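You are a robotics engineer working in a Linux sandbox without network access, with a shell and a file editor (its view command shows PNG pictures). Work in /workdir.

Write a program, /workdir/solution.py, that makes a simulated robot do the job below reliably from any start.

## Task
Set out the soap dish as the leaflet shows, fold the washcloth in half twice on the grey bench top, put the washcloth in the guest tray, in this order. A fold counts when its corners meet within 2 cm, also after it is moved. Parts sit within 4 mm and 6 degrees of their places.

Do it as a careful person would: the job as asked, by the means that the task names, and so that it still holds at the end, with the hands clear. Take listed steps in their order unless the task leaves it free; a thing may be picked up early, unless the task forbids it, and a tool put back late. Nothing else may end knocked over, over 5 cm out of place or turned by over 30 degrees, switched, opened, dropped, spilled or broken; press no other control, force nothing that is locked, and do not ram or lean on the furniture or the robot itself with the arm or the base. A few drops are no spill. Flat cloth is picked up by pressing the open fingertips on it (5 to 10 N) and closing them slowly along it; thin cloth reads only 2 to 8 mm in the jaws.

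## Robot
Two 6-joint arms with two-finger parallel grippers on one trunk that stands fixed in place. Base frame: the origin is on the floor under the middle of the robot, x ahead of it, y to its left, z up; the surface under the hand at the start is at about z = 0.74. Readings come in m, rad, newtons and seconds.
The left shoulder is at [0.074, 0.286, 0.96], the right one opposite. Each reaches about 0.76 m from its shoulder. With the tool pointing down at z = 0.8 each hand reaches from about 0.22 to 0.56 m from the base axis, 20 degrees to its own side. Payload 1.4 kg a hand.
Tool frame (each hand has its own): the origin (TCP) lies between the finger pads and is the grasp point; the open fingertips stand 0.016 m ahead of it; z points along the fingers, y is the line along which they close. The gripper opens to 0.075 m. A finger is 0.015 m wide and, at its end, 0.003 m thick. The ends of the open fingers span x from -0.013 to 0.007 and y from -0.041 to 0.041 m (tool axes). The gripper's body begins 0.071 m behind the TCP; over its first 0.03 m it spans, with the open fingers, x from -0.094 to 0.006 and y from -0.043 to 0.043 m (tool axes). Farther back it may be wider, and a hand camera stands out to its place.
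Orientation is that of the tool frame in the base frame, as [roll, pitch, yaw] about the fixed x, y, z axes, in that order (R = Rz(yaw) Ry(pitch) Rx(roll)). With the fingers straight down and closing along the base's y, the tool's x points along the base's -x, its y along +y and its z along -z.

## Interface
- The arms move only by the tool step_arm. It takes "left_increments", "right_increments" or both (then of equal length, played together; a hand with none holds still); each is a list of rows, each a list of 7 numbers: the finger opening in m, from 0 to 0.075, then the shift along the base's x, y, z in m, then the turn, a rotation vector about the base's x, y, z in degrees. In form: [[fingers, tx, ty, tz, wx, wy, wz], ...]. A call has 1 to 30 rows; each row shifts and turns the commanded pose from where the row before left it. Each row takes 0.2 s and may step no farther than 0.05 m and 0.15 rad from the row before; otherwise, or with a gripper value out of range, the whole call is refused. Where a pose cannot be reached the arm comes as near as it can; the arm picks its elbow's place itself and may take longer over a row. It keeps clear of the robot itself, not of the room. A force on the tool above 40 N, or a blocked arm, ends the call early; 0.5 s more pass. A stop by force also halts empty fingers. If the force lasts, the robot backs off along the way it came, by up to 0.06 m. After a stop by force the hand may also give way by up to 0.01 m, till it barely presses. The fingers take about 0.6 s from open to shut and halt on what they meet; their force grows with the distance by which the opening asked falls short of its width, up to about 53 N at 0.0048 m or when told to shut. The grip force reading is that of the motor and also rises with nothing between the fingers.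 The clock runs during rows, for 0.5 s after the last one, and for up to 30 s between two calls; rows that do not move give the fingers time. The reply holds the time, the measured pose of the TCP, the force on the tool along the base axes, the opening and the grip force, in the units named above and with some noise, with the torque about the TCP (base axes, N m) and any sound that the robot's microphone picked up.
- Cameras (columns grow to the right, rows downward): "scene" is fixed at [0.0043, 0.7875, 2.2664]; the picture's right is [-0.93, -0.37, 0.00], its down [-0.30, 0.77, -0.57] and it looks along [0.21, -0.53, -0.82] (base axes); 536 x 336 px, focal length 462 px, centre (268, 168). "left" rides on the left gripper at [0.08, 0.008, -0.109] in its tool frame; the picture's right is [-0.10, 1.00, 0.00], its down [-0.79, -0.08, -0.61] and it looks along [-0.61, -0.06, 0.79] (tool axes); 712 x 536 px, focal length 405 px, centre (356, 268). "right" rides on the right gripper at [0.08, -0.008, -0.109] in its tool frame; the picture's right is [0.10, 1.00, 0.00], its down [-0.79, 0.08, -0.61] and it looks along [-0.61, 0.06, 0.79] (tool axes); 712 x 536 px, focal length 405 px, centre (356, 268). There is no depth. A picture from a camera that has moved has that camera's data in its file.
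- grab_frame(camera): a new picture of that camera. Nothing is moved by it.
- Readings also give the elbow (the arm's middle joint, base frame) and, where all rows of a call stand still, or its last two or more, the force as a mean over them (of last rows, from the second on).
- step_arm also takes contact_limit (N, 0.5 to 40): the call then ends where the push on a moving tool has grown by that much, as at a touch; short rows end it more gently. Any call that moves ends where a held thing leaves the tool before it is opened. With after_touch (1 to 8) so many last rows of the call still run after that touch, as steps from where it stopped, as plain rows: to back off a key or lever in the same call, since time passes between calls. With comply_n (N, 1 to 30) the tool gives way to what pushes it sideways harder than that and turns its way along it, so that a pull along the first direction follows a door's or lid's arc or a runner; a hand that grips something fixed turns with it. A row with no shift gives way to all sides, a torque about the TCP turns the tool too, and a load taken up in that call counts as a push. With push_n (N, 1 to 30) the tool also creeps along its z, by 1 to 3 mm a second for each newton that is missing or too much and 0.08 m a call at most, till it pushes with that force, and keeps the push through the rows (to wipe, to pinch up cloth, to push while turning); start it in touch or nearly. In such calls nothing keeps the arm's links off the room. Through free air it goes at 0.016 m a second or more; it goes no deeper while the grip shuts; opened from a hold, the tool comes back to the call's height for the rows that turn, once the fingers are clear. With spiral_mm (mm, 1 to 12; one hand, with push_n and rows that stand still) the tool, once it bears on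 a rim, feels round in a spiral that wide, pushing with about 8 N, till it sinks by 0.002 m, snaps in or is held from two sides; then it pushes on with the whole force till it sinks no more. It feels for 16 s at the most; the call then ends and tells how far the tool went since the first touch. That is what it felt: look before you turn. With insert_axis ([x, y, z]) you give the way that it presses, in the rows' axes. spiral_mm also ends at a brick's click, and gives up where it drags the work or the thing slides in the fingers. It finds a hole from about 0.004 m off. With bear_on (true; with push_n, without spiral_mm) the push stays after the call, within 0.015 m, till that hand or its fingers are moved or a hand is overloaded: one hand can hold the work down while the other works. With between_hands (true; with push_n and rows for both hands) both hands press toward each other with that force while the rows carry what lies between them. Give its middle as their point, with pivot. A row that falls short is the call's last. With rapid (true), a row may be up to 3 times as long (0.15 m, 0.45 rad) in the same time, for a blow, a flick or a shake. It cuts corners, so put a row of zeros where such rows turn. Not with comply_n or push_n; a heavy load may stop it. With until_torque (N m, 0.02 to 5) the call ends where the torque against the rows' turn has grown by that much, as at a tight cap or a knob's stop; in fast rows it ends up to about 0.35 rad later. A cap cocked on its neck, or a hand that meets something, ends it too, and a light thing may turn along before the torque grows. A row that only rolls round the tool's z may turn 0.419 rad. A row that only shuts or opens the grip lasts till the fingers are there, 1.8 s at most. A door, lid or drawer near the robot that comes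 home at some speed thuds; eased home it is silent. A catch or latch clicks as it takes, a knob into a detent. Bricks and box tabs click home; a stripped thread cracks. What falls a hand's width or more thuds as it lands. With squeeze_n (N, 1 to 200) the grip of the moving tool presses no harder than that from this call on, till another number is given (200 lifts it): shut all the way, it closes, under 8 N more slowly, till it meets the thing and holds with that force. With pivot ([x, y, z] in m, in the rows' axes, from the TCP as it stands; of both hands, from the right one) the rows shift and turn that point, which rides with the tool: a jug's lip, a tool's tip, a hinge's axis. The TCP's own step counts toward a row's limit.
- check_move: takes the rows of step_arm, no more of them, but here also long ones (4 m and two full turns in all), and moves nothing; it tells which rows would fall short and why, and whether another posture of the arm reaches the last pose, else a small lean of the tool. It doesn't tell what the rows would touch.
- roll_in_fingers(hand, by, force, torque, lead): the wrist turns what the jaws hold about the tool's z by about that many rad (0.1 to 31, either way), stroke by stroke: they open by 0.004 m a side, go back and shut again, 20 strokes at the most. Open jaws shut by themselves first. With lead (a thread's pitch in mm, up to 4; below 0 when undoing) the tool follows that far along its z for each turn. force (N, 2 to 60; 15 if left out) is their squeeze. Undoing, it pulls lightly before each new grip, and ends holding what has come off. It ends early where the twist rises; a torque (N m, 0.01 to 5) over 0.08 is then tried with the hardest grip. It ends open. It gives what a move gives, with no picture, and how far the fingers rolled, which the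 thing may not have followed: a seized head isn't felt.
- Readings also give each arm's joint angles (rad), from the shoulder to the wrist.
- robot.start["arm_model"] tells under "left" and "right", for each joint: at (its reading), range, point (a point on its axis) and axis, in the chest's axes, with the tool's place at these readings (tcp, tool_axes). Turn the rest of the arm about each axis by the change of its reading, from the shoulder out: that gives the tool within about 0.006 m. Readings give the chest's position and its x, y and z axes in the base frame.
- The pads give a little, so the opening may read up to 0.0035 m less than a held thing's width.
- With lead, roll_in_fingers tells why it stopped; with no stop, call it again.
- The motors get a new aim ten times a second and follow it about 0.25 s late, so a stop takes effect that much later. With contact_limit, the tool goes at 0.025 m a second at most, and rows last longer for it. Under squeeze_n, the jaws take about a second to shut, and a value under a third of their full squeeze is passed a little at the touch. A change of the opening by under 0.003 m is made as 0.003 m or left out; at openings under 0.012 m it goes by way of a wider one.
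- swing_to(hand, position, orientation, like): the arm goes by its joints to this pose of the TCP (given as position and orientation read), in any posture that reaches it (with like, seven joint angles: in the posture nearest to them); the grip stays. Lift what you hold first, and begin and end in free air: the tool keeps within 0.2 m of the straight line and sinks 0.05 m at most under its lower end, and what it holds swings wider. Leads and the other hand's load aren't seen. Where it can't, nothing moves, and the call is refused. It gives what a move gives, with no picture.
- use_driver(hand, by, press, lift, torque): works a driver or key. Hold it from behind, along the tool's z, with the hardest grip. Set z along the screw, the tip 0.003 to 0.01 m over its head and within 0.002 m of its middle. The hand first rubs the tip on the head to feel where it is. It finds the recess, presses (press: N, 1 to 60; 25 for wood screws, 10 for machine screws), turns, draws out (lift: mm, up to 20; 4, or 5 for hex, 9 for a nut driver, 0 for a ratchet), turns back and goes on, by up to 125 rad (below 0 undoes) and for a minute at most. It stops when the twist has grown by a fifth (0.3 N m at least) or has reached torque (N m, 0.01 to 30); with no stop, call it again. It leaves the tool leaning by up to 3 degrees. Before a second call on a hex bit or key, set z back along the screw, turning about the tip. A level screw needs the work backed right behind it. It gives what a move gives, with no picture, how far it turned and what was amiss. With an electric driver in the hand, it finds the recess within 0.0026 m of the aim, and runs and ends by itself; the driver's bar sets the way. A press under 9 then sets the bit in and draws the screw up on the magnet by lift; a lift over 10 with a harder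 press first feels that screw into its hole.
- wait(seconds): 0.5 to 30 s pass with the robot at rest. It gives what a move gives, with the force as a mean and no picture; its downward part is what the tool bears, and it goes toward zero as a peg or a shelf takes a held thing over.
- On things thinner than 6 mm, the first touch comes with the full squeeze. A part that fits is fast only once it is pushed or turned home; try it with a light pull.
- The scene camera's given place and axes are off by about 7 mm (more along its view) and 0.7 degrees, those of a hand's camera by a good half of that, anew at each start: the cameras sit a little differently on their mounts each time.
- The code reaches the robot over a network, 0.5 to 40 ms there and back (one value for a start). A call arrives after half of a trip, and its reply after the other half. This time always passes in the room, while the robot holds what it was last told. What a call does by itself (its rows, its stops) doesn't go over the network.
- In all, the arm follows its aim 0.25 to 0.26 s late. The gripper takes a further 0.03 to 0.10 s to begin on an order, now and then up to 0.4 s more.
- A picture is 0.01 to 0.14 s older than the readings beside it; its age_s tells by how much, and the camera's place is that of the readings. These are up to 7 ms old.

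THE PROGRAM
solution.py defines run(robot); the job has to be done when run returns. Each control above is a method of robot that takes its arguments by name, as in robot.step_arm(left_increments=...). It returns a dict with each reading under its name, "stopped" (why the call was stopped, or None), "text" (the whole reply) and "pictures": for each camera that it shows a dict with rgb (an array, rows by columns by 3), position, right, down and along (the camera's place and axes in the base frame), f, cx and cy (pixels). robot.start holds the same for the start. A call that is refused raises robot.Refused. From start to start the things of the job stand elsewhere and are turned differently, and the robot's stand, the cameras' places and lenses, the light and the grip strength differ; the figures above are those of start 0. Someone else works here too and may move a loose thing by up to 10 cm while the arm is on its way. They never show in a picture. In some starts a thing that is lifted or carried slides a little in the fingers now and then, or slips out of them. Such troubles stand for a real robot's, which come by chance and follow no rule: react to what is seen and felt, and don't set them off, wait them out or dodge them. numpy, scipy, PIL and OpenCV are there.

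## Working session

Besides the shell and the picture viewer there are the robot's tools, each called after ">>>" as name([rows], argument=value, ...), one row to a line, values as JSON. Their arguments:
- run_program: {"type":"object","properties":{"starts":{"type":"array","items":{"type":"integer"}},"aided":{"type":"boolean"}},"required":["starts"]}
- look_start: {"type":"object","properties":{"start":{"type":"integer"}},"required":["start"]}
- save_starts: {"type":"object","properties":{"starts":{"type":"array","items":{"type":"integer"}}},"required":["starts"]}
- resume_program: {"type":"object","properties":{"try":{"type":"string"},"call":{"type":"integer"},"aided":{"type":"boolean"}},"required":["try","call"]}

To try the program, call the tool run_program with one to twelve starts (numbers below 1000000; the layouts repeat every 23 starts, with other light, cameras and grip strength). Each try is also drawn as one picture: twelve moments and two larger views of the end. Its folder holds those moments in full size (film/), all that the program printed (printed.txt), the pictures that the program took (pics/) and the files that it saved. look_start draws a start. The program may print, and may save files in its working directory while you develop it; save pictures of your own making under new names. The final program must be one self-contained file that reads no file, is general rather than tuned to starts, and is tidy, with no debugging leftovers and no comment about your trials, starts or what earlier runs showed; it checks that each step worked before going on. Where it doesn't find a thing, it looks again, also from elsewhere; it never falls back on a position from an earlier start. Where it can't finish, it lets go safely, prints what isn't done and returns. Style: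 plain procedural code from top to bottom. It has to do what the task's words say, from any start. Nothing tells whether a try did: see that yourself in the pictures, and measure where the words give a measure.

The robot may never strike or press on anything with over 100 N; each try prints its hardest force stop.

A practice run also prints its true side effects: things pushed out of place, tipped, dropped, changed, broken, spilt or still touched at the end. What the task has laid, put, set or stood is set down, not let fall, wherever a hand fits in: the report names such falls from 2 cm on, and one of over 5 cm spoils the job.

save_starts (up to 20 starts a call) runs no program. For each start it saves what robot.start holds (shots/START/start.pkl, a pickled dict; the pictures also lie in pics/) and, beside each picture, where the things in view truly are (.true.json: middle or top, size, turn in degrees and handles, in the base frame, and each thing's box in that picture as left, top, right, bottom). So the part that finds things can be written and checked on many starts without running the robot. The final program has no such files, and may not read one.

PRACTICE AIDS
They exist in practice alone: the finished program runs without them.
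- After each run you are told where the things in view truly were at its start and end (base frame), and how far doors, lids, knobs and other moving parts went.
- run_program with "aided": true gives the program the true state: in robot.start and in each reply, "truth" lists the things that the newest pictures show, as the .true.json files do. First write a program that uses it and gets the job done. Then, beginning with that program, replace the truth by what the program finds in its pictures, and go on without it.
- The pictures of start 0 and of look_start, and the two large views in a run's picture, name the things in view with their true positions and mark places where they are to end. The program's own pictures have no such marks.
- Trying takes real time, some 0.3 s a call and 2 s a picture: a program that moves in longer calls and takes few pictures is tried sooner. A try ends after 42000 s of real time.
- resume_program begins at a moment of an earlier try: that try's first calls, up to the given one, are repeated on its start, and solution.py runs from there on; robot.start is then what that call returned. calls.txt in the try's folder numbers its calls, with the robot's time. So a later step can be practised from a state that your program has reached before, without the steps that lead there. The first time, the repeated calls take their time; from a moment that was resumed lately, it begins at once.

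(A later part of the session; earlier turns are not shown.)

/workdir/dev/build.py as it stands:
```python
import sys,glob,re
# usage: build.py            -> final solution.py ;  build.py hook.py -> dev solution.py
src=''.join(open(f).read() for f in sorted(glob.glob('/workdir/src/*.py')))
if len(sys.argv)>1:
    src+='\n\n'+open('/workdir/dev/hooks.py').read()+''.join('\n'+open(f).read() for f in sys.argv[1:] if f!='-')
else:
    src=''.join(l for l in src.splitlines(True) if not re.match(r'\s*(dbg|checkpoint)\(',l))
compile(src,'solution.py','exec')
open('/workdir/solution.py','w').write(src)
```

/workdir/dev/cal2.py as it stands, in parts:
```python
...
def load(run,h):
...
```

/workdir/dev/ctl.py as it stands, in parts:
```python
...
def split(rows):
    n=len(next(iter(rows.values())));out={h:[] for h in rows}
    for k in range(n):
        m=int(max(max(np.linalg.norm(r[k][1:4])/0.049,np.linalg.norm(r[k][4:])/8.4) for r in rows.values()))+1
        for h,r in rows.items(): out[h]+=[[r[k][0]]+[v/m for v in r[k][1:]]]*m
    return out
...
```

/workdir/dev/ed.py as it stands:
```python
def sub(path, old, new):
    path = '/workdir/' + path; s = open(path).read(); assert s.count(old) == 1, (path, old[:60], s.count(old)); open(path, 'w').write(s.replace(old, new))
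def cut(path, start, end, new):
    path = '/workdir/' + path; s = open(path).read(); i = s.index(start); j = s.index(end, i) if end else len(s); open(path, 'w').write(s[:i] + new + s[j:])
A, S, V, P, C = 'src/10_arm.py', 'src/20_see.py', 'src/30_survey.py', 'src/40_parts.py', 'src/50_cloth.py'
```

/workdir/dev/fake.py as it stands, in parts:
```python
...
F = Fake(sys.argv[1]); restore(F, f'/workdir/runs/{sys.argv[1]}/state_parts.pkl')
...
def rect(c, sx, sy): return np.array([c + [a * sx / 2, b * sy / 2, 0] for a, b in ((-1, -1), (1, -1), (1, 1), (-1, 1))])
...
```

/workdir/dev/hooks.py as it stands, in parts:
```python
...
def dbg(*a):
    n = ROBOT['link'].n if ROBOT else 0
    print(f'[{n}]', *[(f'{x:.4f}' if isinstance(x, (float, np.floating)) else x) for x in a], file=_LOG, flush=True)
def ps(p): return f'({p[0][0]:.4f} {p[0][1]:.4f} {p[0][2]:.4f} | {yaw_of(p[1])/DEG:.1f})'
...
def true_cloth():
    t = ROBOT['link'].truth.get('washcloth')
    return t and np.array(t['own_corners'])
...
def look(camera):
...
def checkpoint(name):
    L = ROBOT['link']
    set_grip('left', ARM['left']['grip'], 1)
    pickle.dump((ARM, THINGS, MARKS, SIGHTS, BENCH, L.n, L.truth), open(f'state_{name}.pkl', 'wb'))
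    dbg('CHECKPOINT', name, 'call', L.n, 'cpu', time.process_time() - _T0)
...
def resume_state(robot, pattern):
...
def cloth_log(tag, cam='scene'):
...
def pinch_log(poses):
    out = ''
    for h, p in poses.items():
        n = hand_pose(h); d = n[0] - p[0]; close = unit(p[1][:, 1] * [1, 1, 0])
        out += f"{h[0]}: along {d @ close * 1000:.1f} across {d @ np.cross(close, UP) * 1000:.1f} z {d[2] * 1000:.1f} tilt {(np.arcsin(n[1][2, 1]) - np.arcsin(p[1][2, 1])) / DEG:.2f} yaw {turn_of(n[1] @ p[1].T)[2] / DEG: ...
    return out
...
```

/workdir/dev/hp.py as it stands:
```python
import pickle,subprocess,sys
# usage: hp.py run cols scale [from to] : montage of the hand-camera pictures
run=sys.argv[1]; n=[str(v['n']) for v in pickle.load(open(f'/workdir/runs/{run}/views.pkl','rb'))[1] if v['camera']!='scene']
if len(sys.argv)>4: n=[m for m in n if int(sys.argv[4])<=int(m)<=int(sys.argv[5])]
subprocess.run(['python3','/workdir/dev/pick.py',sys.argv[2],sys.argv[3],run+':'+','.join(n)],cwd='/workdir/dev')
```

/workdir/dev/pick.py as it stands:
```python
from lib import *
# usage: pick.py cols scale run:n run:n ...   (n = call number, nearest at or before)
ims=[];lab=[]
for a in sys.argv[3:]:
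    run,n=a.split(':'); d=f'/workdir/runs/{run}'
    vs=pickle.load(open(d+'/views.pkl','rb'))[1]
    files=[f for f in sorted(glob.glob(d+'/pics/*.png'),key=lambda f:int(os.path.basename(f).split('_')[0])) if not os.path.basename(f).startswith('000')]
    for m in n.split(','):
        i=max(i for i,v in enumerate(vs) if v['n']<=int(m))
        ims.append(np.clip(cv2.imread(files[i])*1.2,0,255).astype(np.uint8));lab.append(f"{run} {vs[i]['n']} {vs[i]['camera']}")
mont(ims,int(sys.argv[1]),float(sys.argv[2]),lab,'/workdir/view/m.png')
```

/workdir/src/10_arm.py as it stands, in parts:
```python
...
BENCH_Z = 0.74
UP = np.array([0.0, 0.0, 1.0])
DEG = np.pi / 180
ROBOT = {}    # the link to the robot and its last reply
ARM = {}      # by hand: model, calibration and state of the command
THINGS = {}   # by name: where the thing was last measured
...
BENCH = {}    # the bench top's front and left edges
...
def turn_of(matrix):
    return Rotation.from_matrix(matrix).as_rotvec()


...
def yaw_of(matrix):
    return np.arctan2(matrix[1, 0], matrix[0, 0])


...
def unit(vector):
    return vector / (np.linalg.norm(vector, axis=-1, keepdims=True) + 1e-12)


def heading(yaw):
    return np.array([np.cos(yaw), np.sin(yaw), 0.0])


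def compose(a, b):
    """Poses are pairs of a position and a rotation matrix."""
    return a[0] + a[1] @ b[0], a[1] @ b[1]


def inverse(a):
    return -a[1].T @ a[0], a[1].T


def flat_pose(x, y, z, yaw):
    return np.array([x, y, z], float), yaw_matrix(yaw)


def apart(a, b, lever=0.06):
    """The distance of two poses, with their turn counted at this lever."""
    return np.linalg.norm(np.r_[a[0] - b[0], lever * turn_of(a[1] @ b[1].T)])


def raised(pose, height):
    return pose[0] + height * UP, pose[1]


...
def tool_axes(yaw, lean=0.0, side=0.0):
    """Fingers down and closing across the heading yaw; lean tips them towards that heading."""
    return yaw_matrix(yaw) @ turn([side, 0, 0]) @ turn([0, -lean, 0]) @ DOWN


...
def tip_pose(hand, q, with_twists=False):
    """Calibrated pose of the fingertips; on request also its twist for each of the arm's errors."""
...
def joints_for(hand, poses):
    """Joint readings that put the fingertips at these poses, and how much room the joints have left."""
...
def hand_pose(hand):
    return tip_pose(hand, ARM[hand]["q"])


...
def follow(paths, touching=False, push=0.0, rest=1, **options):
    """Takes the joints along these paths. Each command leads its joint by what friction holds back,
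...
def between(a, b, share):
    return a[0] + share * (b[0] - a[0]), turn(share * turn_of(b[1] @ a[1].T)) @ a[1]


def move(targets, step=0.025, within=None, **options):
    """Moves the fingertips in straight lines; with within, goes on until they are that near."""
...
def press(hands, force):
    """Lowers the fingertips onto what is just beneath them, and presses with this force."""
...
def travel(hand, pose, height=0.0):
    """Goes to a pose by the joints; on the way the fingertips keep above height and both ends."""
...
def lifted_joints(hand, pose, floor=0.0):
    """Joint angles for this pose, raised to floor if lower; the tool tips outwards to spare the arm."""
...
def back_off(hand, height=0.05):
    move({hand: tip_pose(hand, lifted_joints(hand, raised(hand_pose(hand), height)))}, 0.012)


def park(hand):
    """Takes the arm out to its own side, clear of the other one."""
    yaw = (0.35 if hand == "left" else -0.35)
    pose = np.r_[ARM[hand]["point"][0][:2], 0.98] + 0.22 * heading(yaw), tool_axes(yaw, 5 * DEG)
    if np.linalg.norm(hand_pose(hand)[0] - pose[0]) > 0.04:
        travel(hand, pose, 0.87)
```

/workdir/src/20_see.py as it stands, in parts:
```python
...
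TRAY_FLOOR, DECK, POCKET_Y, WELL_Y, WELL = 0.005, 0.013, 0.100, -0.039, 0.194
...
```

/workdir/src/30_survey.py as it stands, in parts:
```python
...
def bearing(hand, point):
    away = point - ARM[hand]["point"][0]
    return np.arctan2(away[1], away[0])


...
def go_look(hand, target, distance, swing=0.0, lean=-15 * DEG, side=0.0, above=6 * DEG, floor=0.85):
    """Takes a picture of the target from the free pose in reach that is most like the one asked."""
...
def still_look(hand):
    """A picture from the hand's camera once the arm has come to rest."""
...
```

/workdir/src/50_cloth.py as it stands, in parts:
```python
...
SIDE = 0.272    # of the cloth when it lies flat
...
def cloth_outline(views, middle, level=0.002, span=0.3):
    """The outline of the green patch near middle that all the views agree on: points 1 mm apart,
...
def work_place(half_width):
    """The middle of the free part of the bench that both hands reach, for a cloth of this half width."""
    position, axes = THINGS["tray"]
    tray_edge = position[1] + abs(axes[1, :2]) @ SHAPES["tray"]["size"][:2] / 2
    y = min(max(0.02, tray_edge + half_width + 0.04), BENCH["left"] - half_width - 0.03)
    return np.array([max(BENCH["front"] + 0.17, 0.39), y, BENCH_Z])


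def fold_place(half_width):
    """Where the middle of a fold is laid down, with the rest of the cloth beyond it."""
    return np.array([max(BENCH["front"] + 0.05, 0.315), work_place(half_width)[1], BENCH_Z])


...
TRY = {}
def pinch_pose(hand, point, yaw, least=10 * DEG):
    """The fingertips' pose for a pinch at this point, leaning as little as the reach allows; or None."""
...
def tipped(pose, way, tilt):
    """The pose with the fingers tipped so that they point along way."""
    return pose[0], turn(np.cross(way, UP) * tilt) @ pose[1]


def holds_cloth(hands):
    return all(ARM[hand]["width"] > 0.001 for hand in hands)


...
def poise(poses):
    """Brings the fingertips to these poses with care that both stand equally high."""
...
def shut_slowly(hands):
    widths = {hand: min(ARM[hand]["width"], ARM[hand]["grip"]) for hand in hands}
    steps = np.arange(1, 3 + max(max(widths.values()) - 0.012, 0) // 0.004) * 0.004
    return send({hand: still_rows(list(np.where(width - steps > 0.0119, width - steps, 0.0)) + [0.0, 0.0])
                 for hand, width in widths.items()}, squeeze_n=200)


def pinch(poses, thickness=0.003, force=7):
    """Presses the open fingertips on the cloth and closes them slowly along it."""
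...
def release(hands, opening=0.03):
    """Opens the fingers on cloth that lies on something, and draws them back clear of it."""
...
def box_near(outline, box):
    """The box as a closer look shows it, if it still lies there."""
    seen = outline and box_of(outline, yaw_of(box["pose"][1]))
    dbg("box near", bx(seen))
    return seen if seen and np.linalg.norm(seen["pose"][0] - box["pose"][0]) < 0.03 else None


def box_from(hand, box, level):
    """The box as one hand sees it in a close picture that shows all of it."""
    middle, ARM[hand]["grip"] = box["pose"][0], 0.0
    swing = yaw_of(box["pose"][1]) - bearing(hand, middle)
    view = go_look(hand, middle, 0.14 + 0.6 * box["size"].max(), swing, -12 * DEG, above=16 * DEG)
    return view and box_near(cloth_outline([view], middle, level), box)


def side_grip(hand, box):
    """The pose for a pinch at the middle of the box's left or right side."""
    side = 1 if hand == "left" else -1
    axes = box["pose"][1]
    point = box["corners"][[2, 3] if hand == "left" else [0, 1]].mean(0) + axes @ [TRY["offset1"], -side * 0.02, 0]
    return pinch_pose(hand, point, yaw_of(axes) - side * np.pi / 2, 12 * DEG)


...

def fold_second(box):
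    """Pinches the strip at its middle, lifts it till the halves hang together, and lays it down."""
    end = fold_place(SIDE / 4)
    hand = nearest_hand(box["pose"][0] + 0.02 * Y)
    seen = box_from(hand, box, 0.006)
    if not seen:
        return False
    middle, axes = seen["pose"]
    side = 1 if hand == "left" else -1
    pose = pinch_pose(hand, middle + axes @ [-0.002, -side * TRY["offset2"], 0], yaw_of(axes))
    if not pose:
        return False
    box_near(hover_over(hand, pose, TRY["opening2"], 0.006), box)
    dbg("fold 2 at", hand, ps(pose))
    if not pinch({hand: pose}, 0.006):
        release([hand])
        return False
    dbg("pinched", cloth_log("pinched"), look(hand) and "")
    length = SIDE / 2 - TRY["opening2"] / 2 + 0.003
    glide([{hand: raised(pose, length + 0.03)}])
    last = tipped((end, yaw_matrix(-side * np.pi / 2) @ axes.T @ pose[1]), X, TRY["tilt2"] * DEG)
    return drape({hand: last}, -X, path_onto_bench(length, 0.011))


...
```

```bash
cd /workdir/dev; cp ../src/50_cloth.py 50_cloth_old.txt; python3 - <<'E'
from ed import *
cut(C,'def box_from(','def side_grip','''def close_view(hand, box):
    """A close picture from one hand that shows all of the box."""
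    middle, ARM[hand]["grip"] = box["pose"][0], 0.0
    swing = yaw_of(box["pose"][1]) - bearing(hand, middle)
    return go_look(hand, middle, 0.14 + 0.6 * box["size"].max(), swing, -12 * DEG, above=16 * DEG)


def box_in(view, box, level):
    return view and box_near(cloth_outline([view], box["pose"][0], level), box)


''')
cut(C,'def fold_second(',None,'''def slide(grip, frame, goal, thickness):
    """Presses the left hand's open fingertips on the cloth and slides it, so that frame comes to goal."""
    ARM["left"]["grip"] = 0.07
    travel("left", raised(grip, 0.05), 0.84)
    poise({"left": raised(grip, thickness + 0.007)})
    move({"left": raised(grip, thickness - 0.002)}, 0.005, touching=True)
    press(["left"], 3)
    held = compose(inverse(frame), raised(grip, hand_pose("left")[0][2] - BENCH_Z))
    beyond = goal[0] + 0.007 * unit(goal[0] - frame[0]), goal[1]
    count = 2 + int(apart(frame, beyond, 0.1) / 0.008)
    poses = [compose(between(frame, beyond, (i + 1) / count), held) for i in range(count)]
    dbg("slide room", joints_for("left", poses)[1].min())
    follow({"left": joints_for("left", poses)[0]}, push=3)
    back_off("left", 0.06)


def over_the_edge(box):
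    """Slides the strip till its left end stands out over the bench's edge, and gives its box there."""
    for _ in range(5):
        view = close_view("left", box)
        box = box_in(view, box, 0.006)
        if not box:
            return None
        (middle, axes), end, edge = box["pose"], box["corners"][[2, 3]].mean(0), BENCH["left"]
        if end[1] > edge - 0.03:
            edge = bench_edge([view], 1, edge - 0.025, edge + 0.025, (BENCH["front"] + 0.02, 0.55))
        dbg("overhang", end[1] - edge, edge)
        if 0.016 < end[1] - edge < 0.036 and abs(yaw_of(axes)) < 6 * DEG:
            return box
        goal = flat_pose(fold_place(SIDE / 2)[0] + 0.052, edge + 0.026 - box["size"][1] / 2, BENCH_Z, 0)
        slide((end - 0.065 * axes[:, 1], axes @ tool_axes(-np.pi / 2, 5 * DEG)), box["pose"], goal, 0.006)
        box = box | {"pose": goal}
    return None


def fold_second(box):
    """Takes both layers of the strip's end where it stands out over the edge, and lays it on the other end."""
    box = over_the_edge(box)
    if not box:
        return False
    corners, way = box["corners"], -box["pose"][1][:, 1]
    start, end = (corners[far] + TRY["inset"] * unit(corners[near] - corners[far]) for far, near in ((2, 3), (1, 0)))
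    upright, radius = tool_axes(yaw_of(box["pose"][1]), 10 * DEG), SIDE / 2 - 0.018
    grip = tipped((start + 0.018 * way + 0.005 * UP, upright), way, 55 * DEG)
    ARM["left"]["grip"] = 0.07
    travel("left", (grip[0] - 0.05 * way + 0.01 * UP, grip[1]), 0.84)
    poise({"left": grip})
    shut_slowly(["left"])
    ARM["left"]["grip"] = 0.0
    dbg("end gripped", look("left") and "", cloth_log("gripped"))
    if ARM["left"]["width"] < 0.003:
        release(["left"])
        return False
    arc = [(-0.97, 0.25, -45), (-0.5, 0.72, -15), (0, 0.85, 10), (0.5, 0.68, 30), (0.85, 0.38, 45)]
    stops = [((start + end) / 2 + radius * (along * way + height * UP), tilt) for along, height, tilt in arc]
    stops.append((end - 0.018 * way + 0.018 * UP, TRY["tilt2"]))
    glide([{"left": tipped((point, upright), -way, tilt * DEG)} for point, tilt in stops], 0.013)
    dbg("end down", look("left") and "", cloth_log("down"))
    held = ARM["left"]["width"] > 0.003
    release(["left"], 0.016)
    return held


# ------------------------------------------------------------------ bringing the cloth to the tray

def way_in():
    """The middle of the tray's compartment, and the easiest way into it over one of its outer walls."""
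    well, axes = compose(THINGS["tray"], flat_pose(0, WELL_Y, TRAY_FLOOR, 0))
    return well, max((axes @ way for way in (X, -X, Y)), key=lambda way: way @ heading(-72 * DEG))


def turn_to_tray(box):
    """Slides the folded cloth to a place beside the tray, so that its near side comes to face the tray."""
    box = box_in(close_view("left", box), box, 0.012)
    if not box:
        return None
    well, way = way_in()
    x = np.clip((well - 0.17 * way)[0], max(BENCH["front"] + 0.1, 0.36), 0.48)
    goal = flat_pose(x, work_place(SIDE / 2)[1], BENCH_Z, np.pi / 2)
    slide(compose(box["pose"], (np.zeros(3), tool_axes(-80 * DEG, 12 * DEG))), box["pose"], goal, 0.012)
    return box | {"pose": goal}


def take_folded(box):
    """Pinches all layers at the middle of the side that the first fold made."""
    box = box_in(close_view("right", box), box, 0.012)
    if not box:
        return False
    inwards, (tilt, inset, opening) = box["pose"][1][:, 0], TRY["take"]
    point = box["corners"][[0, 3]].mean(0) + inset * inwards + opening / 2 * np.sin(tilt * DEG) * UP
    pose = tipped((point, tool_axes(yaw_of(box["pose"][1]) - np.pi / 2)), inwards, tilt * DEG)
    ARM["right"]["grip"] = opening
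    travel("right", (point - 0.05 * pose[1][:, 2] + 0.02 * UP, pose[1]), 0.84)
    dbg("carry at", ps(pose), still_look("right") and "")
    if not pinch({"right": pose}, 0.002, 1.5):
        release(["right"])
        return False
    dbg("pinched", cloth_log("pinched"), look("right") and "")
    return True


def tow_into_tray():
    """Lifts the held side and draws the cloth over the tray's wall, so that its layers stay on each other."""
    well, way = way_in()
    start, axes = hand_pose("right")
    height = TRY["tow"]
    marks = [start, start + (BENCH_Z + height - 0.01 - start[2]) * UP + 0.02 * unit(well - 0.17 * way - start)]
    marks += [well + along * way + up * UP for along, up in ((-0.17, height - 0.01), (-0.10, height - 0.005), (-0.05, 0.055), (0.012, 0.036), (0.052, 0.018))]
    behind, stops = unit(axes[:, 2] * [1, 1, 0]), []
    for a, b in zip(marks, marks[1:]):
        count = 1 + int(np.linalg.norm(b - a) / 0.011)
        for point in np.linspace(a, b, count + 1)[1:]:
            behind = unit(0.08 * behind - (b - a) * [1, 1, 0] / count)
            tilt = np.interp(np.linalg.norm(point - marks[-1]), (0.02, 0.12, 0.2), (20, 35, 42)) * DEG
            stops.append({"right": tipped((point, tool_axes(np.arctan2(-behind[0], behind[1]))), behind, tilt)})
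    half = len(stops) - 10
    glide(stops[:half], 0.03)
    dbg("at wall", cloth_log("wall"), look("right") and "")
    glide(stops[half:], 0.03)
    dbg("in", pinch_log(stops[-1]), cloth_log("in"), look("right") and "")
    held = holds_cloth(["right"])
    release(["right"], 0.02)
    return held
''')
E
cat > x14.py <<'E'
def rel_log(tag):
    look('scene'); c = true_cloth() * 1000; c[:, 2] -= 740; m = c.mean(0) * [1, 1, 0]
    g = max(np.linalg.norm((c[i] - c[j])[:2]) for i in range(4) for j in range(i)); g3 = max(np.linalg.norm(c[i] - c[j]) for i in range(4) for j in range(i)); t = ROBOT['link'].truth['washcloth']
    line = f"{tag}: xy {g:.0f} 3d {g3:.0f} at {m[:2].round().astype(int).tolist()} {(c - m).round().astype(int).tolist()} top {(t['top_z'] - BENCH_Z) * 1000:.0f}"
    dbg('REL', line); print(line); return g
def pat(hand, point, force=5):
    ARM[hand]['grip'] = 0.012
    pose = pinch_pose(hand, point, bearing(hand, point), 2 * DEG)
    if not pose: return
    travel(hand, raised(pose, 0.06), 0.84); move({hand: raised(pose, 0.016)}, 0.006, touching=True); press([hand], force); back_off(hand, 0.07)
def second_half(box):
    ok = fold_second(box); rel_log(f'quarter {ok}')
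    box = {'pose': flat_pose(fold_place(SIDE / 2)[0] + 0.052, BENCH['left'] - 0.18, BENCH_Z, 0), 'size': np.array([0.145, 0.145])}
    checkpoint('quarter')
    box = ok and turn_to_tray(box)
    if not box: return
    rel_log('turned'); park('left')
    if take_folded(box):
        tow_into_tray(); rel_log('in tray')
        well, way = way_in()
        go_look('right', well, 0.3, 0, -12 * DEG, above=16 * DEG)
        c = true_cloth().mean(0); pat('right', np.r_[(c + 0.02 * unit(well - c))[:2], well[2]]); rel_log('patted')
E
cat > e11.py <<'E'
def run(robot):
    resume_state(robot, '018_start*/state_half.pkl')
    k = int(os.getcwd().split('/')[-1][:3]) - FIRST
    c = true_cloth(); m = np.r_[c.mean(0)[:2] - [0.068, 0], BENCH_Z]
    box = {'pose': (m, np.eye(3)), 'size': np.array([0.14, 0.28])}
    TRY.update(inset=0.035, tilt2=50, take=(45, 0.016, 0.06), tow=0.07); TRY.update(PLAN[k]); print(TRY)
    second_half(box)
FIRST = 30
PLAN = [{}]
E
cd ..; python3 dev/build.py dev/x14.py dev/e11.py
cat > /tmp/f1.py <<'E'
TRY.update(inset=0.035, tilt2=50, take=(45, 0.016, 0.06), tow=0.07)
m=np.array([0.39,work_place(SIDE/2)[1],0.74]); F.poly=rect(m,0.136,0.272); park('right'); box={'pose': (m, np.eye(3)), 'size': np.array([0.14, 0.28])}
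_s=slide
def slide(grip,frame,goal,t):
    _s(grip,frame,goal,t); F.poly=rect(goal[0],0.136,0.272 if t<0.01 else 0.136)
def bench_edge(*a): return BENCH['left']
_f=fold_second
def fold_second(b):
    r=_f(b); F.poly=rect(F.poly.mean(0)-[0,0.068,0],0.136,0.136); return r
def pat(*a): pass
_g2=glide
def glide(stops,*a,**k):
    bad=[(round(float(np.linalg.norm(tip_pose(h,lifted_joints(h,p))[0]-p[0]))*1000),round(float(np.linalg.norm(turn_of(tip_pose(h,lifted_joints(h,p))[1]@p[1].T)))/DEG)) for s in stops for h,p in s.items()]
    if max(b[0] for b in bad)>3 or max(b[1] for b in bad)>12: dbg('PATH',len(stops),max(b[0] for b in bad),max(b[1] for b in bad))
    return _g2(stops,*a,**k)
_sh=shut_slowly
second_half(box)
E
for s in 3 5 7 9 10 11 2 4 13 15 16 18; do echo == $s; python3 dev/fake.py 018_start$s "exec(open('/tmp/f1.py').read())" | tail -1; grep "PATH\|room" /tmp/fake_start0/dbg.txt | cut -c1-100 | tr '\n' ' '; done
```

```text
== 3
time 110.90000000000003 calls 340
[286] slide room 0.6430 [296] PATH 6 0 16 [311] slide room 0.8050 == 5
time 110.30000000000004 calls 444
[390] slide room 0.2748 [415] slide room 0.8199 [431] PATH 26 0 34 == 7
time 112.30000000000003 calls 610
[556] slide room 0.5318 [571] PATH 1 0 14 [581] slide room 0.7154 == 9
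time 110.80000000000001 calls 481
[426] slide room 0.2541 [451] slide room 0.8993 == 10
time 113.20000000000002 calls 332
[277] slide room 0.6482 [287] PATH 6 0 16 [302] slide room 0.3366 [318] PATH 32 0 44 == 11
time 116.40000000000003 calls 331
[276] slide room 0.7929 [286] PATH 6 0 26 [301] slide room 0.9083 [317] PATH 46 0 17 [321] PATH 10 0 25 == 2
time 113.00000000000001 calls 370
[315] slide room 0.6308 [325] PATH 6 0 17 [340] slide room 0.5070 [357] PATH 27 0 37 == 4
time 115.7 calls 559
[503] slide room 0.4883 [529] slide room 0.3303 [546] PATH 27 0 33 == 13
time 112.60000000000002 calls 371
[316] slide room 0.8583 [326] PATH 6 0 22 [341] slide room 0.9217 == 15
time 111.30000000000001 calls 427
[373] slide room 0.7956 [383] PATH 6 0 24 [398] slide room 0.2509 [414] PATH 27 0 13 [417] PATH 10 0 17 == 16
time 107.90000000000003 calls 616
[562] slide room 0.4821 [577] PATH 1 0 13 [587] slide room 0.9516 == 18
time 111.40000000000003 calls 839
[784] slide room 0.6517 [794] PATH 6 0 14 [809] slide room 0.8742 [825] PATH 30 0 17 [829] PATH 10 0 27 
```

>>> resume_program(try="018_start3", call=352, aided=true)

```text
start 3: the program ran to its end; ended at 719 s after 77 calls; force stops 0; side effects: none; picture: runs/030_start3/film.png
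truly, at the start (base frame, m): guest tray middle [0.457, -0.316, 0.753], turned -164.0 degrees; soap dish middle [0.338, 0.227, 0.749], turned -88.0 degrees; slatted soap rest middle [0.631, 0.085, 0.751], turned 18.0 degrees; soap bar middle [0.445, 0.214, 0.753], turned 98.0 degrees; washcloth middle [0.459, 0.01, 0.758], its own corners [[0.491, 0.012, 0.743], [0.538, -0.087, 0.743], [0.317, 0.005, 0.746], [0.462, 0.153, 0.744]], 43% lying open; grey bench top top [0.635, -0.45, 0.74], turned -90.0 degrees; guest tray top [0.446, -0.278, 0.745], turned -164.0 degrees
truly, at the end (base frame, m): guest tray middle [0.459, -0.322, 0.753], turned -163.0 degrees; soap dish middle [0.488, -0.418, 0.754], turned -163.0 degrees; slatted soap rest middle [0.487, -0.417, 0.76], turned 17.0 degrees; soap bar middle [0.488, -0.419, 0.784], turned 17.0 degrees; washcloth middle [0.443, -0.27, 0.757], its own corners [[0.486, -0.179, 0.762], [0.49, -0.19, 0.754], [0.488, -0.191, 0.748], [0.476, -0.193, 0.769]], 27% lying open; grey bench top top [0.635, -0.45, 0.74], turned -90.0 degrees; guest tray top [0.448, -0.284, 0.745], turned -163.0 degrees; long peg middle [0.555, -0.517, 0.783], turned -90.0 degrees; guest tray leaflet middle [0.83, -0.183, 0.873], turned -80.0 degrees; long peg middle [0.615, -0.541, 0.783], turned -90.0 degrees; long peg middle [0.555, -0.565, 0.783], turned -90.0 degrees; long peg block middle [0.585, -0.565, 0.75], turned -90.0 degrees; long peg middle [0.615, -0.589, 0.783], turned -90.0 degrees; long peg middle [0.555, -0.613, 0.783], turned -90.0 degrees
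{'inset': 0.035, 'tilt2': 50, 'take': (45, 0.016, 0.06), 'tow': 0.07}
quarter True: xy 10 3d 24 at [441, 35] [[4, -3, 18], [0, -3, 9], [-4, -1, 3], [1, 7, 25]] top 34
turned: xy 12 3d 25 at [474, 81] [[3, 4, 17], [4, -1, 9], [2, -5, 3], [-8, 2, 25]] top 35
in tray: xy 17 3d 26 at [484, -189] [[0, 9, 22], [6, -1, 14], [4, -2, 8], [-10, -5, 30]] top 35
patted: xy 17 3d 24 at [485, -188] [[1, 9, 22], [5, -2, 14], [3, -3, 8], [-9, -5, 29]] top 35
```

```bash
cd /workdir/dev; cut -c1-190 ../runs/030_start3/dbg.txt; python3 hp.py 030_start3 4 0.55 366 500
```

```text
[352] restored (np.float64(0.0005360059427865941), '/workdir/runs/018_start3/state_half.pkl')
[356] box near (0.3928 0.0222 0.7400 | 0.0) size [139. 283.] stray 5 gaps [1. 4. 5. 2.] corners [[321, -120], [463, -118], [461, 164], [326, 164]]
[356] overhang -0.1363 0.3000
[361] slide room 0.6424
[366] box near (0.3859 0.1834 0.7400 | -0.3) size [140. 284.] stray 5 gaps [1. 4. 6. 3.] corners [[313, 41], [456, 42], [455, 325], [319, 326]]
[366] edge 1 [0.299] [0.6563] 0.0657
[366] overhang 0.0265 0.2990
[372] CLOTH gripped [[448, 319, 19], [451, 49, 10], [447, 51, 4], [441, 317, 14]] d03 9 d12 7 d01 270 d23 266 d02 268 d13 268 open 0.5100 top 0.0270 w [0.0046, 0.0] t 615.2000
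[372] end gripped  
[376] CLOTH down [[446, 52, 41], [444, 35, 10], [440, 37, 4], [439, 55, 40]] d03 8 d12 7 d01 35 d23 40 d02 40 d13 36 open 0.2600 top 0.0410 w [0.0046, 0.0] t 624.6000
[376] end down  
[379] REL quarter True: xy 10 3d 24 at [441, 35] [[4, -3, 18], [0, -3, 9], [-4, -1, 3], [1, 7, 25]] top 34
[380] CHECKPOINT quarter call 380 cpu 2.1624
[383] box near (0.3873 0.1082 0.7400 | -6.7) size [146. 140.] stray 5 gaps [2. 1. 7. 4.] corners [[306, 47], [450, 31], [469, 172], [324, 183]]
[392] slide room 0.7947
[395] REL turned: xy 12 3d 25 at [474, 81] [[3, 4, 17], [4, -1, 9], [2, -5, 3], [-8, 2, 25]] top 35
[399] box near (0.4074 0.0210 0.7400 | 86.7) size [148. 138.] stray 4 gaps [9. 4. 5. 3.] corners [[472, -62], [481, 91], [338, 99], [339, -45]]
[402] carry at (0.4064 -0.0371 0.7612 | 176.7) 
[406] over r: along 0.6 across 0.1 z 9.1 tilt 0.17 yaw 0.0 w 59.5 | 
[408] pressed r: along 0.9 across 1.5 z 2.8 tilt 0.12 yaw 0.0 w 59.4 | 
[409] closed r: along -0.7 across 1.2 z -4.1 tilt -0.64 yaw 0.4 w 6.5 | 
[410] CLOTH pinched [[477, 86, 17], [478, 81, 9], [476, 77, 3], [465, 84, 24]] d03 14 d12 7 d01 9 d23 25 d02 17 d13 20 open 0.2500 top 0.0340 w [0.0699, 0.0065] t 694.5000
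[411] pinched  
[413] CLOTH wall [[473, -99, 16], [475, -105, 8], [475, -109, 3], [463, -108, 20]] d03 14 d12 6 d01 10 d23 21 d02 17 d13 17 open 0.2400 top 0.0690 w [0.0699, 0.0062] t 700.2000
[414] at wall  
[416] CLOTH in [[486, -180, 23], [490, -190, 14], [488, -192, 8], [475, -195, 30]] d03 20 d12 7 d01 14 d23 26 d02 19 d13 22 open 0.2600 top 0.0350 w [0.0699, 0.0046] t 703.0000
[417] in r: along 6.1 across -0.5 z 6.3 tilt 1.36 yaw -0.4 w 4.6 |   
[420] REL in tray: xy 17 3d 26 at [484, -189] [[0, 9, 22], [6, -1, 14], [4, -2, 8], [-10, -5, 30]] top 35
[429] REL patted: xy 17 3d 24 at [485, -188] [[1, 9, 22], [5, -2, 14], [3, -3, 8], [-9, -5, 29]] top 35
```

View /workdir/view/m.png

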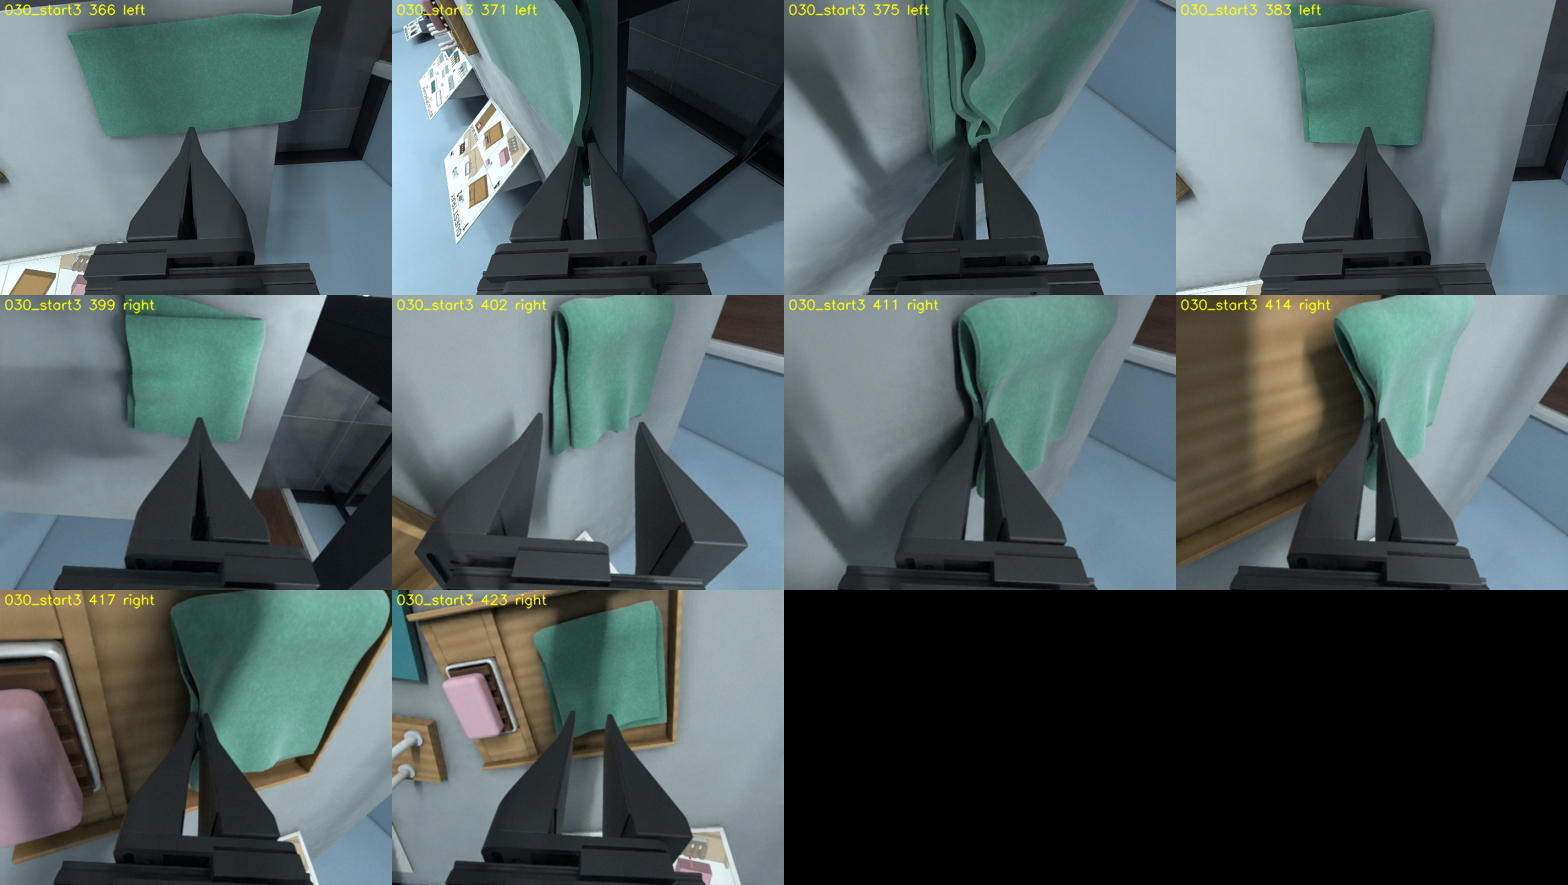

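```bash
cd /workdir
cd dev; python3 - <<'E'
import json,numpy as np
for s in range(23):
    T={}
    for c in ('scene','right','left'):
        for t in json.load(open(f'/workdir/shots/{s}/pics/000_{c}.true.json'))['things']: T[t['name']+('' if 'centre' in t else ' top')]=t
    w=T['washcloth']; c=np.array(w['own_corners']); m=np.array(w['centre'])
    e=c[3]-c[2]
    print(s,'mid',m[:2],'rel',((c-m)[:,:2]*1000).round().astype(int).tolist(),'z',((c[:,2]-0.74)*1000).round().astype(int).tolist(),'d23',round(np.linalg.norm(e)*1000),'dir',round(np.degrees(np.arctan2(e[1],e[0]))),'open',w['lies_open'])
E
for s in 5 7 2 4 13 15 16 11; do echo == $s; awk '/CHECKPOINT parts/{f=1} f' ../runs/018_start$s/dbg.txt | grep "STOP\|closed\|CLOTH draped\|CLOTH hanging" | cut -c1-170 | head -9; done
```

```text
0 mid [0.409 0.01 ] rel [[32, 2], [79, -97], [-142, -5], [3, 143]] z [3, 3, 6, 4] d23 207 dir 46 open 0.43
1 mid [ 0.459 -0.04 ] rel [[32, 2], [79, -97], [-142, -5], [3, 143]] z [3, 3, 6, 4] d23 207 dir 46 open 0.43
2 mid [0.459 0.01 ] rel [[32, 2], [79, -97], [-142, -5], [3, 143]] z [3, 3, 6, 4] d23 207 dir 46 open 0.43
3 mid [0.459 0.01 ] rel [[32, 2], [79, -97], [-142, -5], [3, 143]] z [3, 3, 6, 4] d23 207 dir 46 open 0.43
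4 mid [0.392 0.045] rel [[14, -3], [77, -95], [-143, 15], [15, 131]] z [3, 3, 7, 4] d23 196 dir 36 open 0.44
5 mid [0.409 0.11 ] rel [[32, 2], [79, -97], [-142, -5], [3, 144]] z [3, 3, 6, 4] d23 208 dir 46 open 0.43
6 mid [0.451 0.018] rel [[24, 7], [88, -81], [-133, 4], [11, 145]] z [3, 3, 3, 4] d23 202 dir 44 open 0.44
7 mid [0.359 0.06 ] rel [[32, 2], [79, -97], [-142, -5], [3, 144]] z [3, 3, 6, 4] d23 208 dir 46 open 0.43
8 mid [0.359 0.01 ] rel [[32, 2], [79, -97], [-142, -5], [3, 144]] z [3, 3, 6, 4] d23 208 dir 46 open 0.43
9 mid [0.459 0.11 ] rel [[32, 2], [79, -97], [-142, -5], [3, 143]] z [3, 3, 6, 4] d23 207 dir 46 open 0.43
10 mid [0.459 0.01 ] rel [[32, 2], [79, -97], [-142, -5], [3, 143]] z [3, 3, 6, 4] d23 207 dir 46 open 0.43
11 mid [ 0.459 -0.04 ] rel [[32, 2], [79, -97], [-142, -5], [3, 143]] z [3, 3, 6, 4] d23 207 dir 46 open 0.43
12 mid [0.379 0.044] rel [[16, -3], [73, -98], [-141, 3], [25, 131]] z [3, 3, 5, 4] d23 210 dir 38 open 0.42
13 mid [ 0.395 -0.042] rel [[17, 1], [78, -87], [-133, 3], [6, 142]] z [3, 3, 3, 4] d23 197 dir 45 open 0.37
14 mid [ 0.439 -0.006] rel [[22, 5], [83, -95], [-114, 15], [31, 138]] z [3, 3, 3, 4] d23 190 dir 40 open 0.39
15 mid [ 0.409 -0.04 ] rel [[32, 2], [79, -97], [-142, -5], [3, 143]] z [3, 3, 6, 4] d23 207 dir 46 open 0.43
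16 mid [0.359 0.06 ] rel [[32, 2], [79, -97], [-142, -5], [3, 144]] z [3, 3, 6, 4] d23 208 dir 46 open 0.43
17 mid [ 0.468 -0.07 ] rel [[10, 0], [88, -85], [-131, 0], [1, 147]] z [3, 3, 3, 4] d23 198 dir 48 open 0.41
18 mid [ 0.436 -0.006] rel [[17, 1], [80, -90], [-144, -17], [31, 133]] z [3, 3, 8, 4] d23 231 dir 41 open 0.46
19 mid [0.409 0.06 ] rel [[32, 2], [79, -97], [-142, -5], [3, 143]] z [3, 3, 6, 4] d23 207 dir 46 open 0.43
20 mid [ 0.353 -0.015] rel [[18, -3], [78, -100], [-111, 9], [8, 134]] z [3, 3, 4, 4] d23 173 dir 46 open 0.39
21 mid [0.394 0.045] rel [[12, -7], [80, -90], [-134, 0], [17, 140]] z [3, 3, 3, 4] d23 206 dir 43 open 0.4
22 mid [0.409 0.11 ] rel [[32, 2], [79, -97], [-142, -5], [3, 143]] z [3, 3, 6, 4] d23 207 dir 46 open 0.43
== 5
[406] STOP None ["right hand out of reach, approached as far as the arm can: row 1 (row 1: the arm would meet the robot's body; short by 0.028 m and 0.052 rad)", "left jo
[407] closed l: along -2.6 across -0.8 z 5.5 tilt -0.77 yaw -0.3 w 5.2 | r: along 1.4 across -0.4 z 5.4 tilt 0.27 yaw -0.1 w 0.0 | 
[413] STOP None ["right hand out of reach, approached as far as the arm can: row 1 (row 1: the arm would meet the robot's body; short by 0.007 m and 0.035 rad)", "right j
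[414] STOP None ["right hand out of reach, approached as far as the arm can: row 1 (row 1: the arm would meet the robot's body; short by 0.02 m and 0.052 rad)", "right jo
[415] STOP None ["right hand out of reach, approached as far as the arm can: row 1 (row 1: the arm would meet the robot's body; short by 0.019 m and 0.052 rad)", "right j
[416] STOP None ["right hand out of reach, approached as far as the arm can: row 1 (row 1: the arm would meet the robot's body; short by 0.019 m and 0.052 rad)", "right j
[417] STOP None ["right hand out of reach, approached as far as the arm can: row 1 (row 1: the arm would meet the robot's body; short by 0.019 m and 0.052 rad)", "right j
[418] STOP None ["right hand out of reach, approached as far as the arm can: row 1 (row 1: the arm would meet the robot's body; short by 0.02 m and 0.035 rad)", "right jo
[419] STOP None ["right hand out of reach, approached as far as the arm can: row 1 (row 1: the arm would meet the robot's body; short by 0.034 m and 0.07 rad)", "right jo
== 7
[564] STOP None ['right hand out of reach, approached as far as the arm can: row 17 (row 17: the arm would meet the other arm; short by 0.01 m and 0.017 rad)', "right joi
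[565] STOP None ['right hand out of reach, approached as far as the arm can: row 1 (row 1: the arm would meet the other arm; short by 0.033 m and 0.035 rad)', "right join
[566] STOP None ['right hand out of reach, approached as far as the arm can: row 1 (row 1: the arm would meet the other arm; short by 0.033 m and 0.035 rad)', "right join
[569] STOP None ['right hand out of reach, approached as far as the arm can: row 1 (row 1: the arm would meet the other arm; short by 0.031 m and 0.035 rad)', "left joint
[570] STOP None ['right hand out of reach, approached as far as the arm can: row 1 (row 1: the arm would meet the other arm; short by 0.046 m and 0.035 rad)', "left joint
[571] STOP None ['right hand out of reach, approached as far as the arm can: row 1 (row 1: the arm would meet the other arm; short by 0.044 m and 0.035 rad)', "left joint
[572] STOP None ['right hand out of reach, approached as far as the arm can: row 1 (row 1: the arm would meet the other arm; short by 0.044 m and 0.035 rad)', "left joint
[573] STOP None ['right hand out of reach, approached as far as the arm can: row 1 (row 1: the arm would meet the other arm; short by 0.044 m and 0.035 rad)', "left joint
[574] STOP None ['right hand out of reach, approached as far as the arm can: row 1 (row 1: the arm would meet the other arm; short by 0.043 m and 0.035 rad)', "left joint
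== 2
[323] STOP None ['right hand out of reach, approached as far as the arm can: row 18 (row 18: the arm would meet the other arm; short by 0.006 m and 0.0 rad)', "right join
[324] STOP None ['right hand out of reach, approached as far as the arm can: row 1 (row 1: the arm would meet the other arm; short by 0.024 m and 0.017 rad)', "right join
[325] STOP None ['right hand out of reach, approached as far as the arm can: row 1 (row 1: the arm would meet the other arm; short by 0.032 m and 0.035 rad)', "right join
[332] STOP None ['right hand out of reach, approached as far as the arm can: row 1 (row 1: the arm would meet the other arm; short by 0.006 m and 0.0 rad)', "right joints
[333] STOP None ['right hand out of reach, approached as far as the arm can: row 1 (row 1: the arm would meet the other arm; short by 0.013 m and 0.017 rad)', "right join
[334] STOP None ['left hand out of reach, approached as far as the arm can: row 1 (row 1: the arm would meet the other arm; short by 0.02 m and 0.035 rad)', "left joints 
[337] STOP stopped in row 4 (left hand): the held thing left the tool; the commanded pose is now the measured one ["left joints allow a turn about the tool's z of: [0.0, 
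[339] closed l: along -0.4 across 0.1 z 6.5 tilt 0.03 yaw -0.0 w 7.0 | r: along 6.5 across 0.7 z 4.4 tilt 1.42 yaw -0.0 w 4.2 | 
[344] CLOTH hanging [[578, 173, 16], [521, -63, 47], [588, -59, 275], [580, 165, 261]] d03 245 d12 238 d01 245 d23 225 d02 348 d13 318 open 0.1900 top 0.2880 w [0.0039, 0
== 4
[510] STOP None ['right hand out of reach, approached as far as the arm can: row 17 (row 17: the arm would meet the other arm; short by 0.006 m and 0.0 rad)', "right join
[511] STOP None ['right hand out of reach, approached as far as the arm can: row 1 (row 1: the arm would meet the other arm; short by 0.031 m and 0.017 rad)', "right join
[512] STOP None ['right hand out of reach, approached as far as the arm can: row 1 (row 1: the arm would meet the other arm; short by 0.033 m and 0.017 rad)', "right join
[530] STOP None ['right hand out of reach, approached as far as the arm can: row 17 (row 17: the arm would meet the other arm; short by 0.011 m and 0.0 rad)', "right join
[531] STOP None ['right hand out of reach, approached as far as the arm can: row 1 (row 1: the arm would meet the other arm; short by 0.034 m and 0.017 rad)', "right join
[532] STOP None ['right hand out of reach, approached as far as the arm can: row 1 (row 1: the arm would meet the other arm; short by 0.034 m and 0.017 rad)', "right join
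[550] STOP None ['right hand out of reach, approached as far as the arm can: row 17 (row 17: the arm would meet the other arm; short by 0.019 m and 0.017 rad)', "right jo
[551] STOP None ['right hand out of reach, approached as far as the arm can: row 1 (row 1: the arm would meet the other arm; short by 0.031 m and 0.017 rad)', "right join
[552] STOP None ['right hand out of reach, approached as far as the arm can: row 1 (row 1: the arm would meet the other arm; short by 0.032 m and 0.017 rad)', "right join
== 13
[323] STOP None ['right hand out of reach, approached as far as the arm can: row 15 (row 15: the arm would meet the other arm; short by 0.004 m and 0.0 rad)', "right join
[324] STOP None ['right hand out of reach, approached as far as the arm can: row 1 (row 1: the arm would meet the other arm; short by 0.025 m and 0.017 rad)', "right join
[325] STOP None ['right hand out of reach, approached as far as the arm can: row 1 (row 1: the arm would meet the other arm; short by 0.027 m and 0.035 rad)', "right join
[328] STOP None ['right hand out of reach, approached as far as the arm can: row 1 (row 1: the arm would meet the other arm; short by 0.028 m and 0.052 rad)', "left joint
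[329] STOP None ['right hand out of reach, approached as far as the arm can: row 1 (row 1: the arm would meet the other arm; short by 0.042 m and 0.052 rad)', "left joint
[330] STOP None ['right hand out of reach, approached as far as the arm can: row 1 (row 1: the arm would meet the other arm; short by 0.036 m and 0.052 rad)', "left joint
[331] STOP None ['right hand out of reach, approached as far as the arm can: row 1 (row 1: the arm would meet the other arm; short by 0.036 m and 0.052 rad)', "left joint
[332] STOP None ['right hand out of reach, approached as far as the arm can: row 1 (row 1: the arm would meet the other arm; short by 0.038 m and 0.052 rad)', "left joint
[333] STOP None ['right hand out of reach, approached as far as the arm can: row 1 (row 1: the arm would meet the other arm; short by 0.036 m and 0.052 rad)', "left joint
== 15
[383] STOP None ["right hand out of reach, approached as far as the arm can: row 3 (row 3: the arm would meet the robot's body; short by 0.005 m and 0.0 rad)", "left join
[384] STOP None ["right hand out of reach, approached as far as the arm can: row 1 (row 1: the arm would meet the robot's body; short by 0.014 m and 0.0 rad)", "left join
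[385] STOP None ["right hand out of reach, approached as far as the arm can: row 1 (row 1: the arm would meet the robot's body; short by 0.015 m and 0.017 rad)", "left jo
[386] STOP None ["right hand out of reach, approached as far as the arm can: row 1 (row 1: the arm would meet the robot's body; short by 0.014 m and 0.0 rad)", "left join
[387] STOP None ["right hand out of reach, approached as far as the arm can: row 1 (row 1: the arm would meet the robot's body; short by 0.013 m and 0.0 rad)", "left join
[388] STOP None ["right hand out of reach, approached as far as the arm can: row 1 (row 1: the arm would meet the robot's body; short by 0.013 m and 0.0 rad)", "left join
[389] STOP None ["right hand out of reach, approached as far as the arm can: row 1 (row 1: the arm would meet the robot's body; short by 0.017 m and 0.017 rad)", "left jo
[390] STOP None ["right hand out of reach, approached as far as the arm can: row 1 (row 1: the arm would meet the robot's body; short by 0.024 m and 0.052 rad)", "left jo
[391] STOP None ["right hand out of reach, approached as far as the arm can: row 1 (row 1: the arm would meet the robot's body; short by 0.024 m and 0.052 rad)", "left jo
== 16
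[584] STOP None ["right hand out of reach, approached as far as the arm can: row 1 (row 1: the arm would meet the robot's body; short by 0.023 m and 0.052 rad)", "left jo
[585] closed l: along -2.4 across 0.5 z 4.3 tilt -0.97 yaw 0.3 w 6.3 | r: along -0.0 across -1.0 z 5.1 tilt 0.23 yaw 0.1 w 3.4 | 
[587] STOP stopped in row 14 (left hand): the held thing left the tool; the commanded pose is now the measured one ["left joints allow a turn about the tool's z of: [2.44
[590] CLOTH hanging [[548, 77, 3], [527, -20, 74], [537, 1, 275], [549, -30, 61]] d03 122 d12 202 d01 122 d23 217 d02 283 d13 27 open 0.1400 top 0.3040 w [0.0, 0.0032] t 
[593] CLOTH draped [[439, 63, 3], [513, -60, 3], [270, -4, 8], [512, -43, 18]] d03 130 d12 249 d01 144 d23 245 d02 182 d13 23 open 0.3300 top 0.0390 w [0.0, 0.0032] t 917
== 11
[283] STOP None ['right hand out of reach, approached as far as the arm can: row 15 (row 15: the arm would meet the other arm; short by 0.013 m and 0.017 rad)', "right jo
[284] STOP None ['right hand out of reach, approached as far as the arm can: row 1 (row 1: the arm would meet the other arm; short by 0.024 m and 0.035 rad)', "right join
[285] STOP None ['right hand out of reach, approached as far as the arm can: row 1 (row 1: the arm would meet the other arm; short by 0.024 m and 0.035 rad)', "right join
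[288] STOP None ['right hand out of reach, approached as far as the arm can: row 1 (row 1: the arm would meet the other arm; short by 0.026 m and 0.017 rad)', "left joint
[289] STOP None ['right hand out of reach, approached as far as the arm can: row 1 (row 1: the arm would meet the other arm; short by 0.037 m and 0.017 rad)', "left joint
[290] STOP None ['right hand out of reach, approached as far as the arm can: row 1 (row 1: the arm would meet the other arm; short by 0.037 m and 0.017 rad)', "left joint
[291] STOP None ['right hand out of reach, approached as far as the arm can: row 1 (row 1: the arm would meet the other arm; short by 0.033 m and 0.017 rad)', "left joint
[292] STOP None ['right hand out of reach, approached as far as the arm can: row 1 (row 1: the arm would meet the other arm; short by 0.036 m and 0.017 rad)', "left joint
[293] STOP None ['right hand out of reach, approached as far as the arm can: row 1 (row 1: the arm would meet the other arm; short by 0.034 m and 0.017 rad)', "left joint
```

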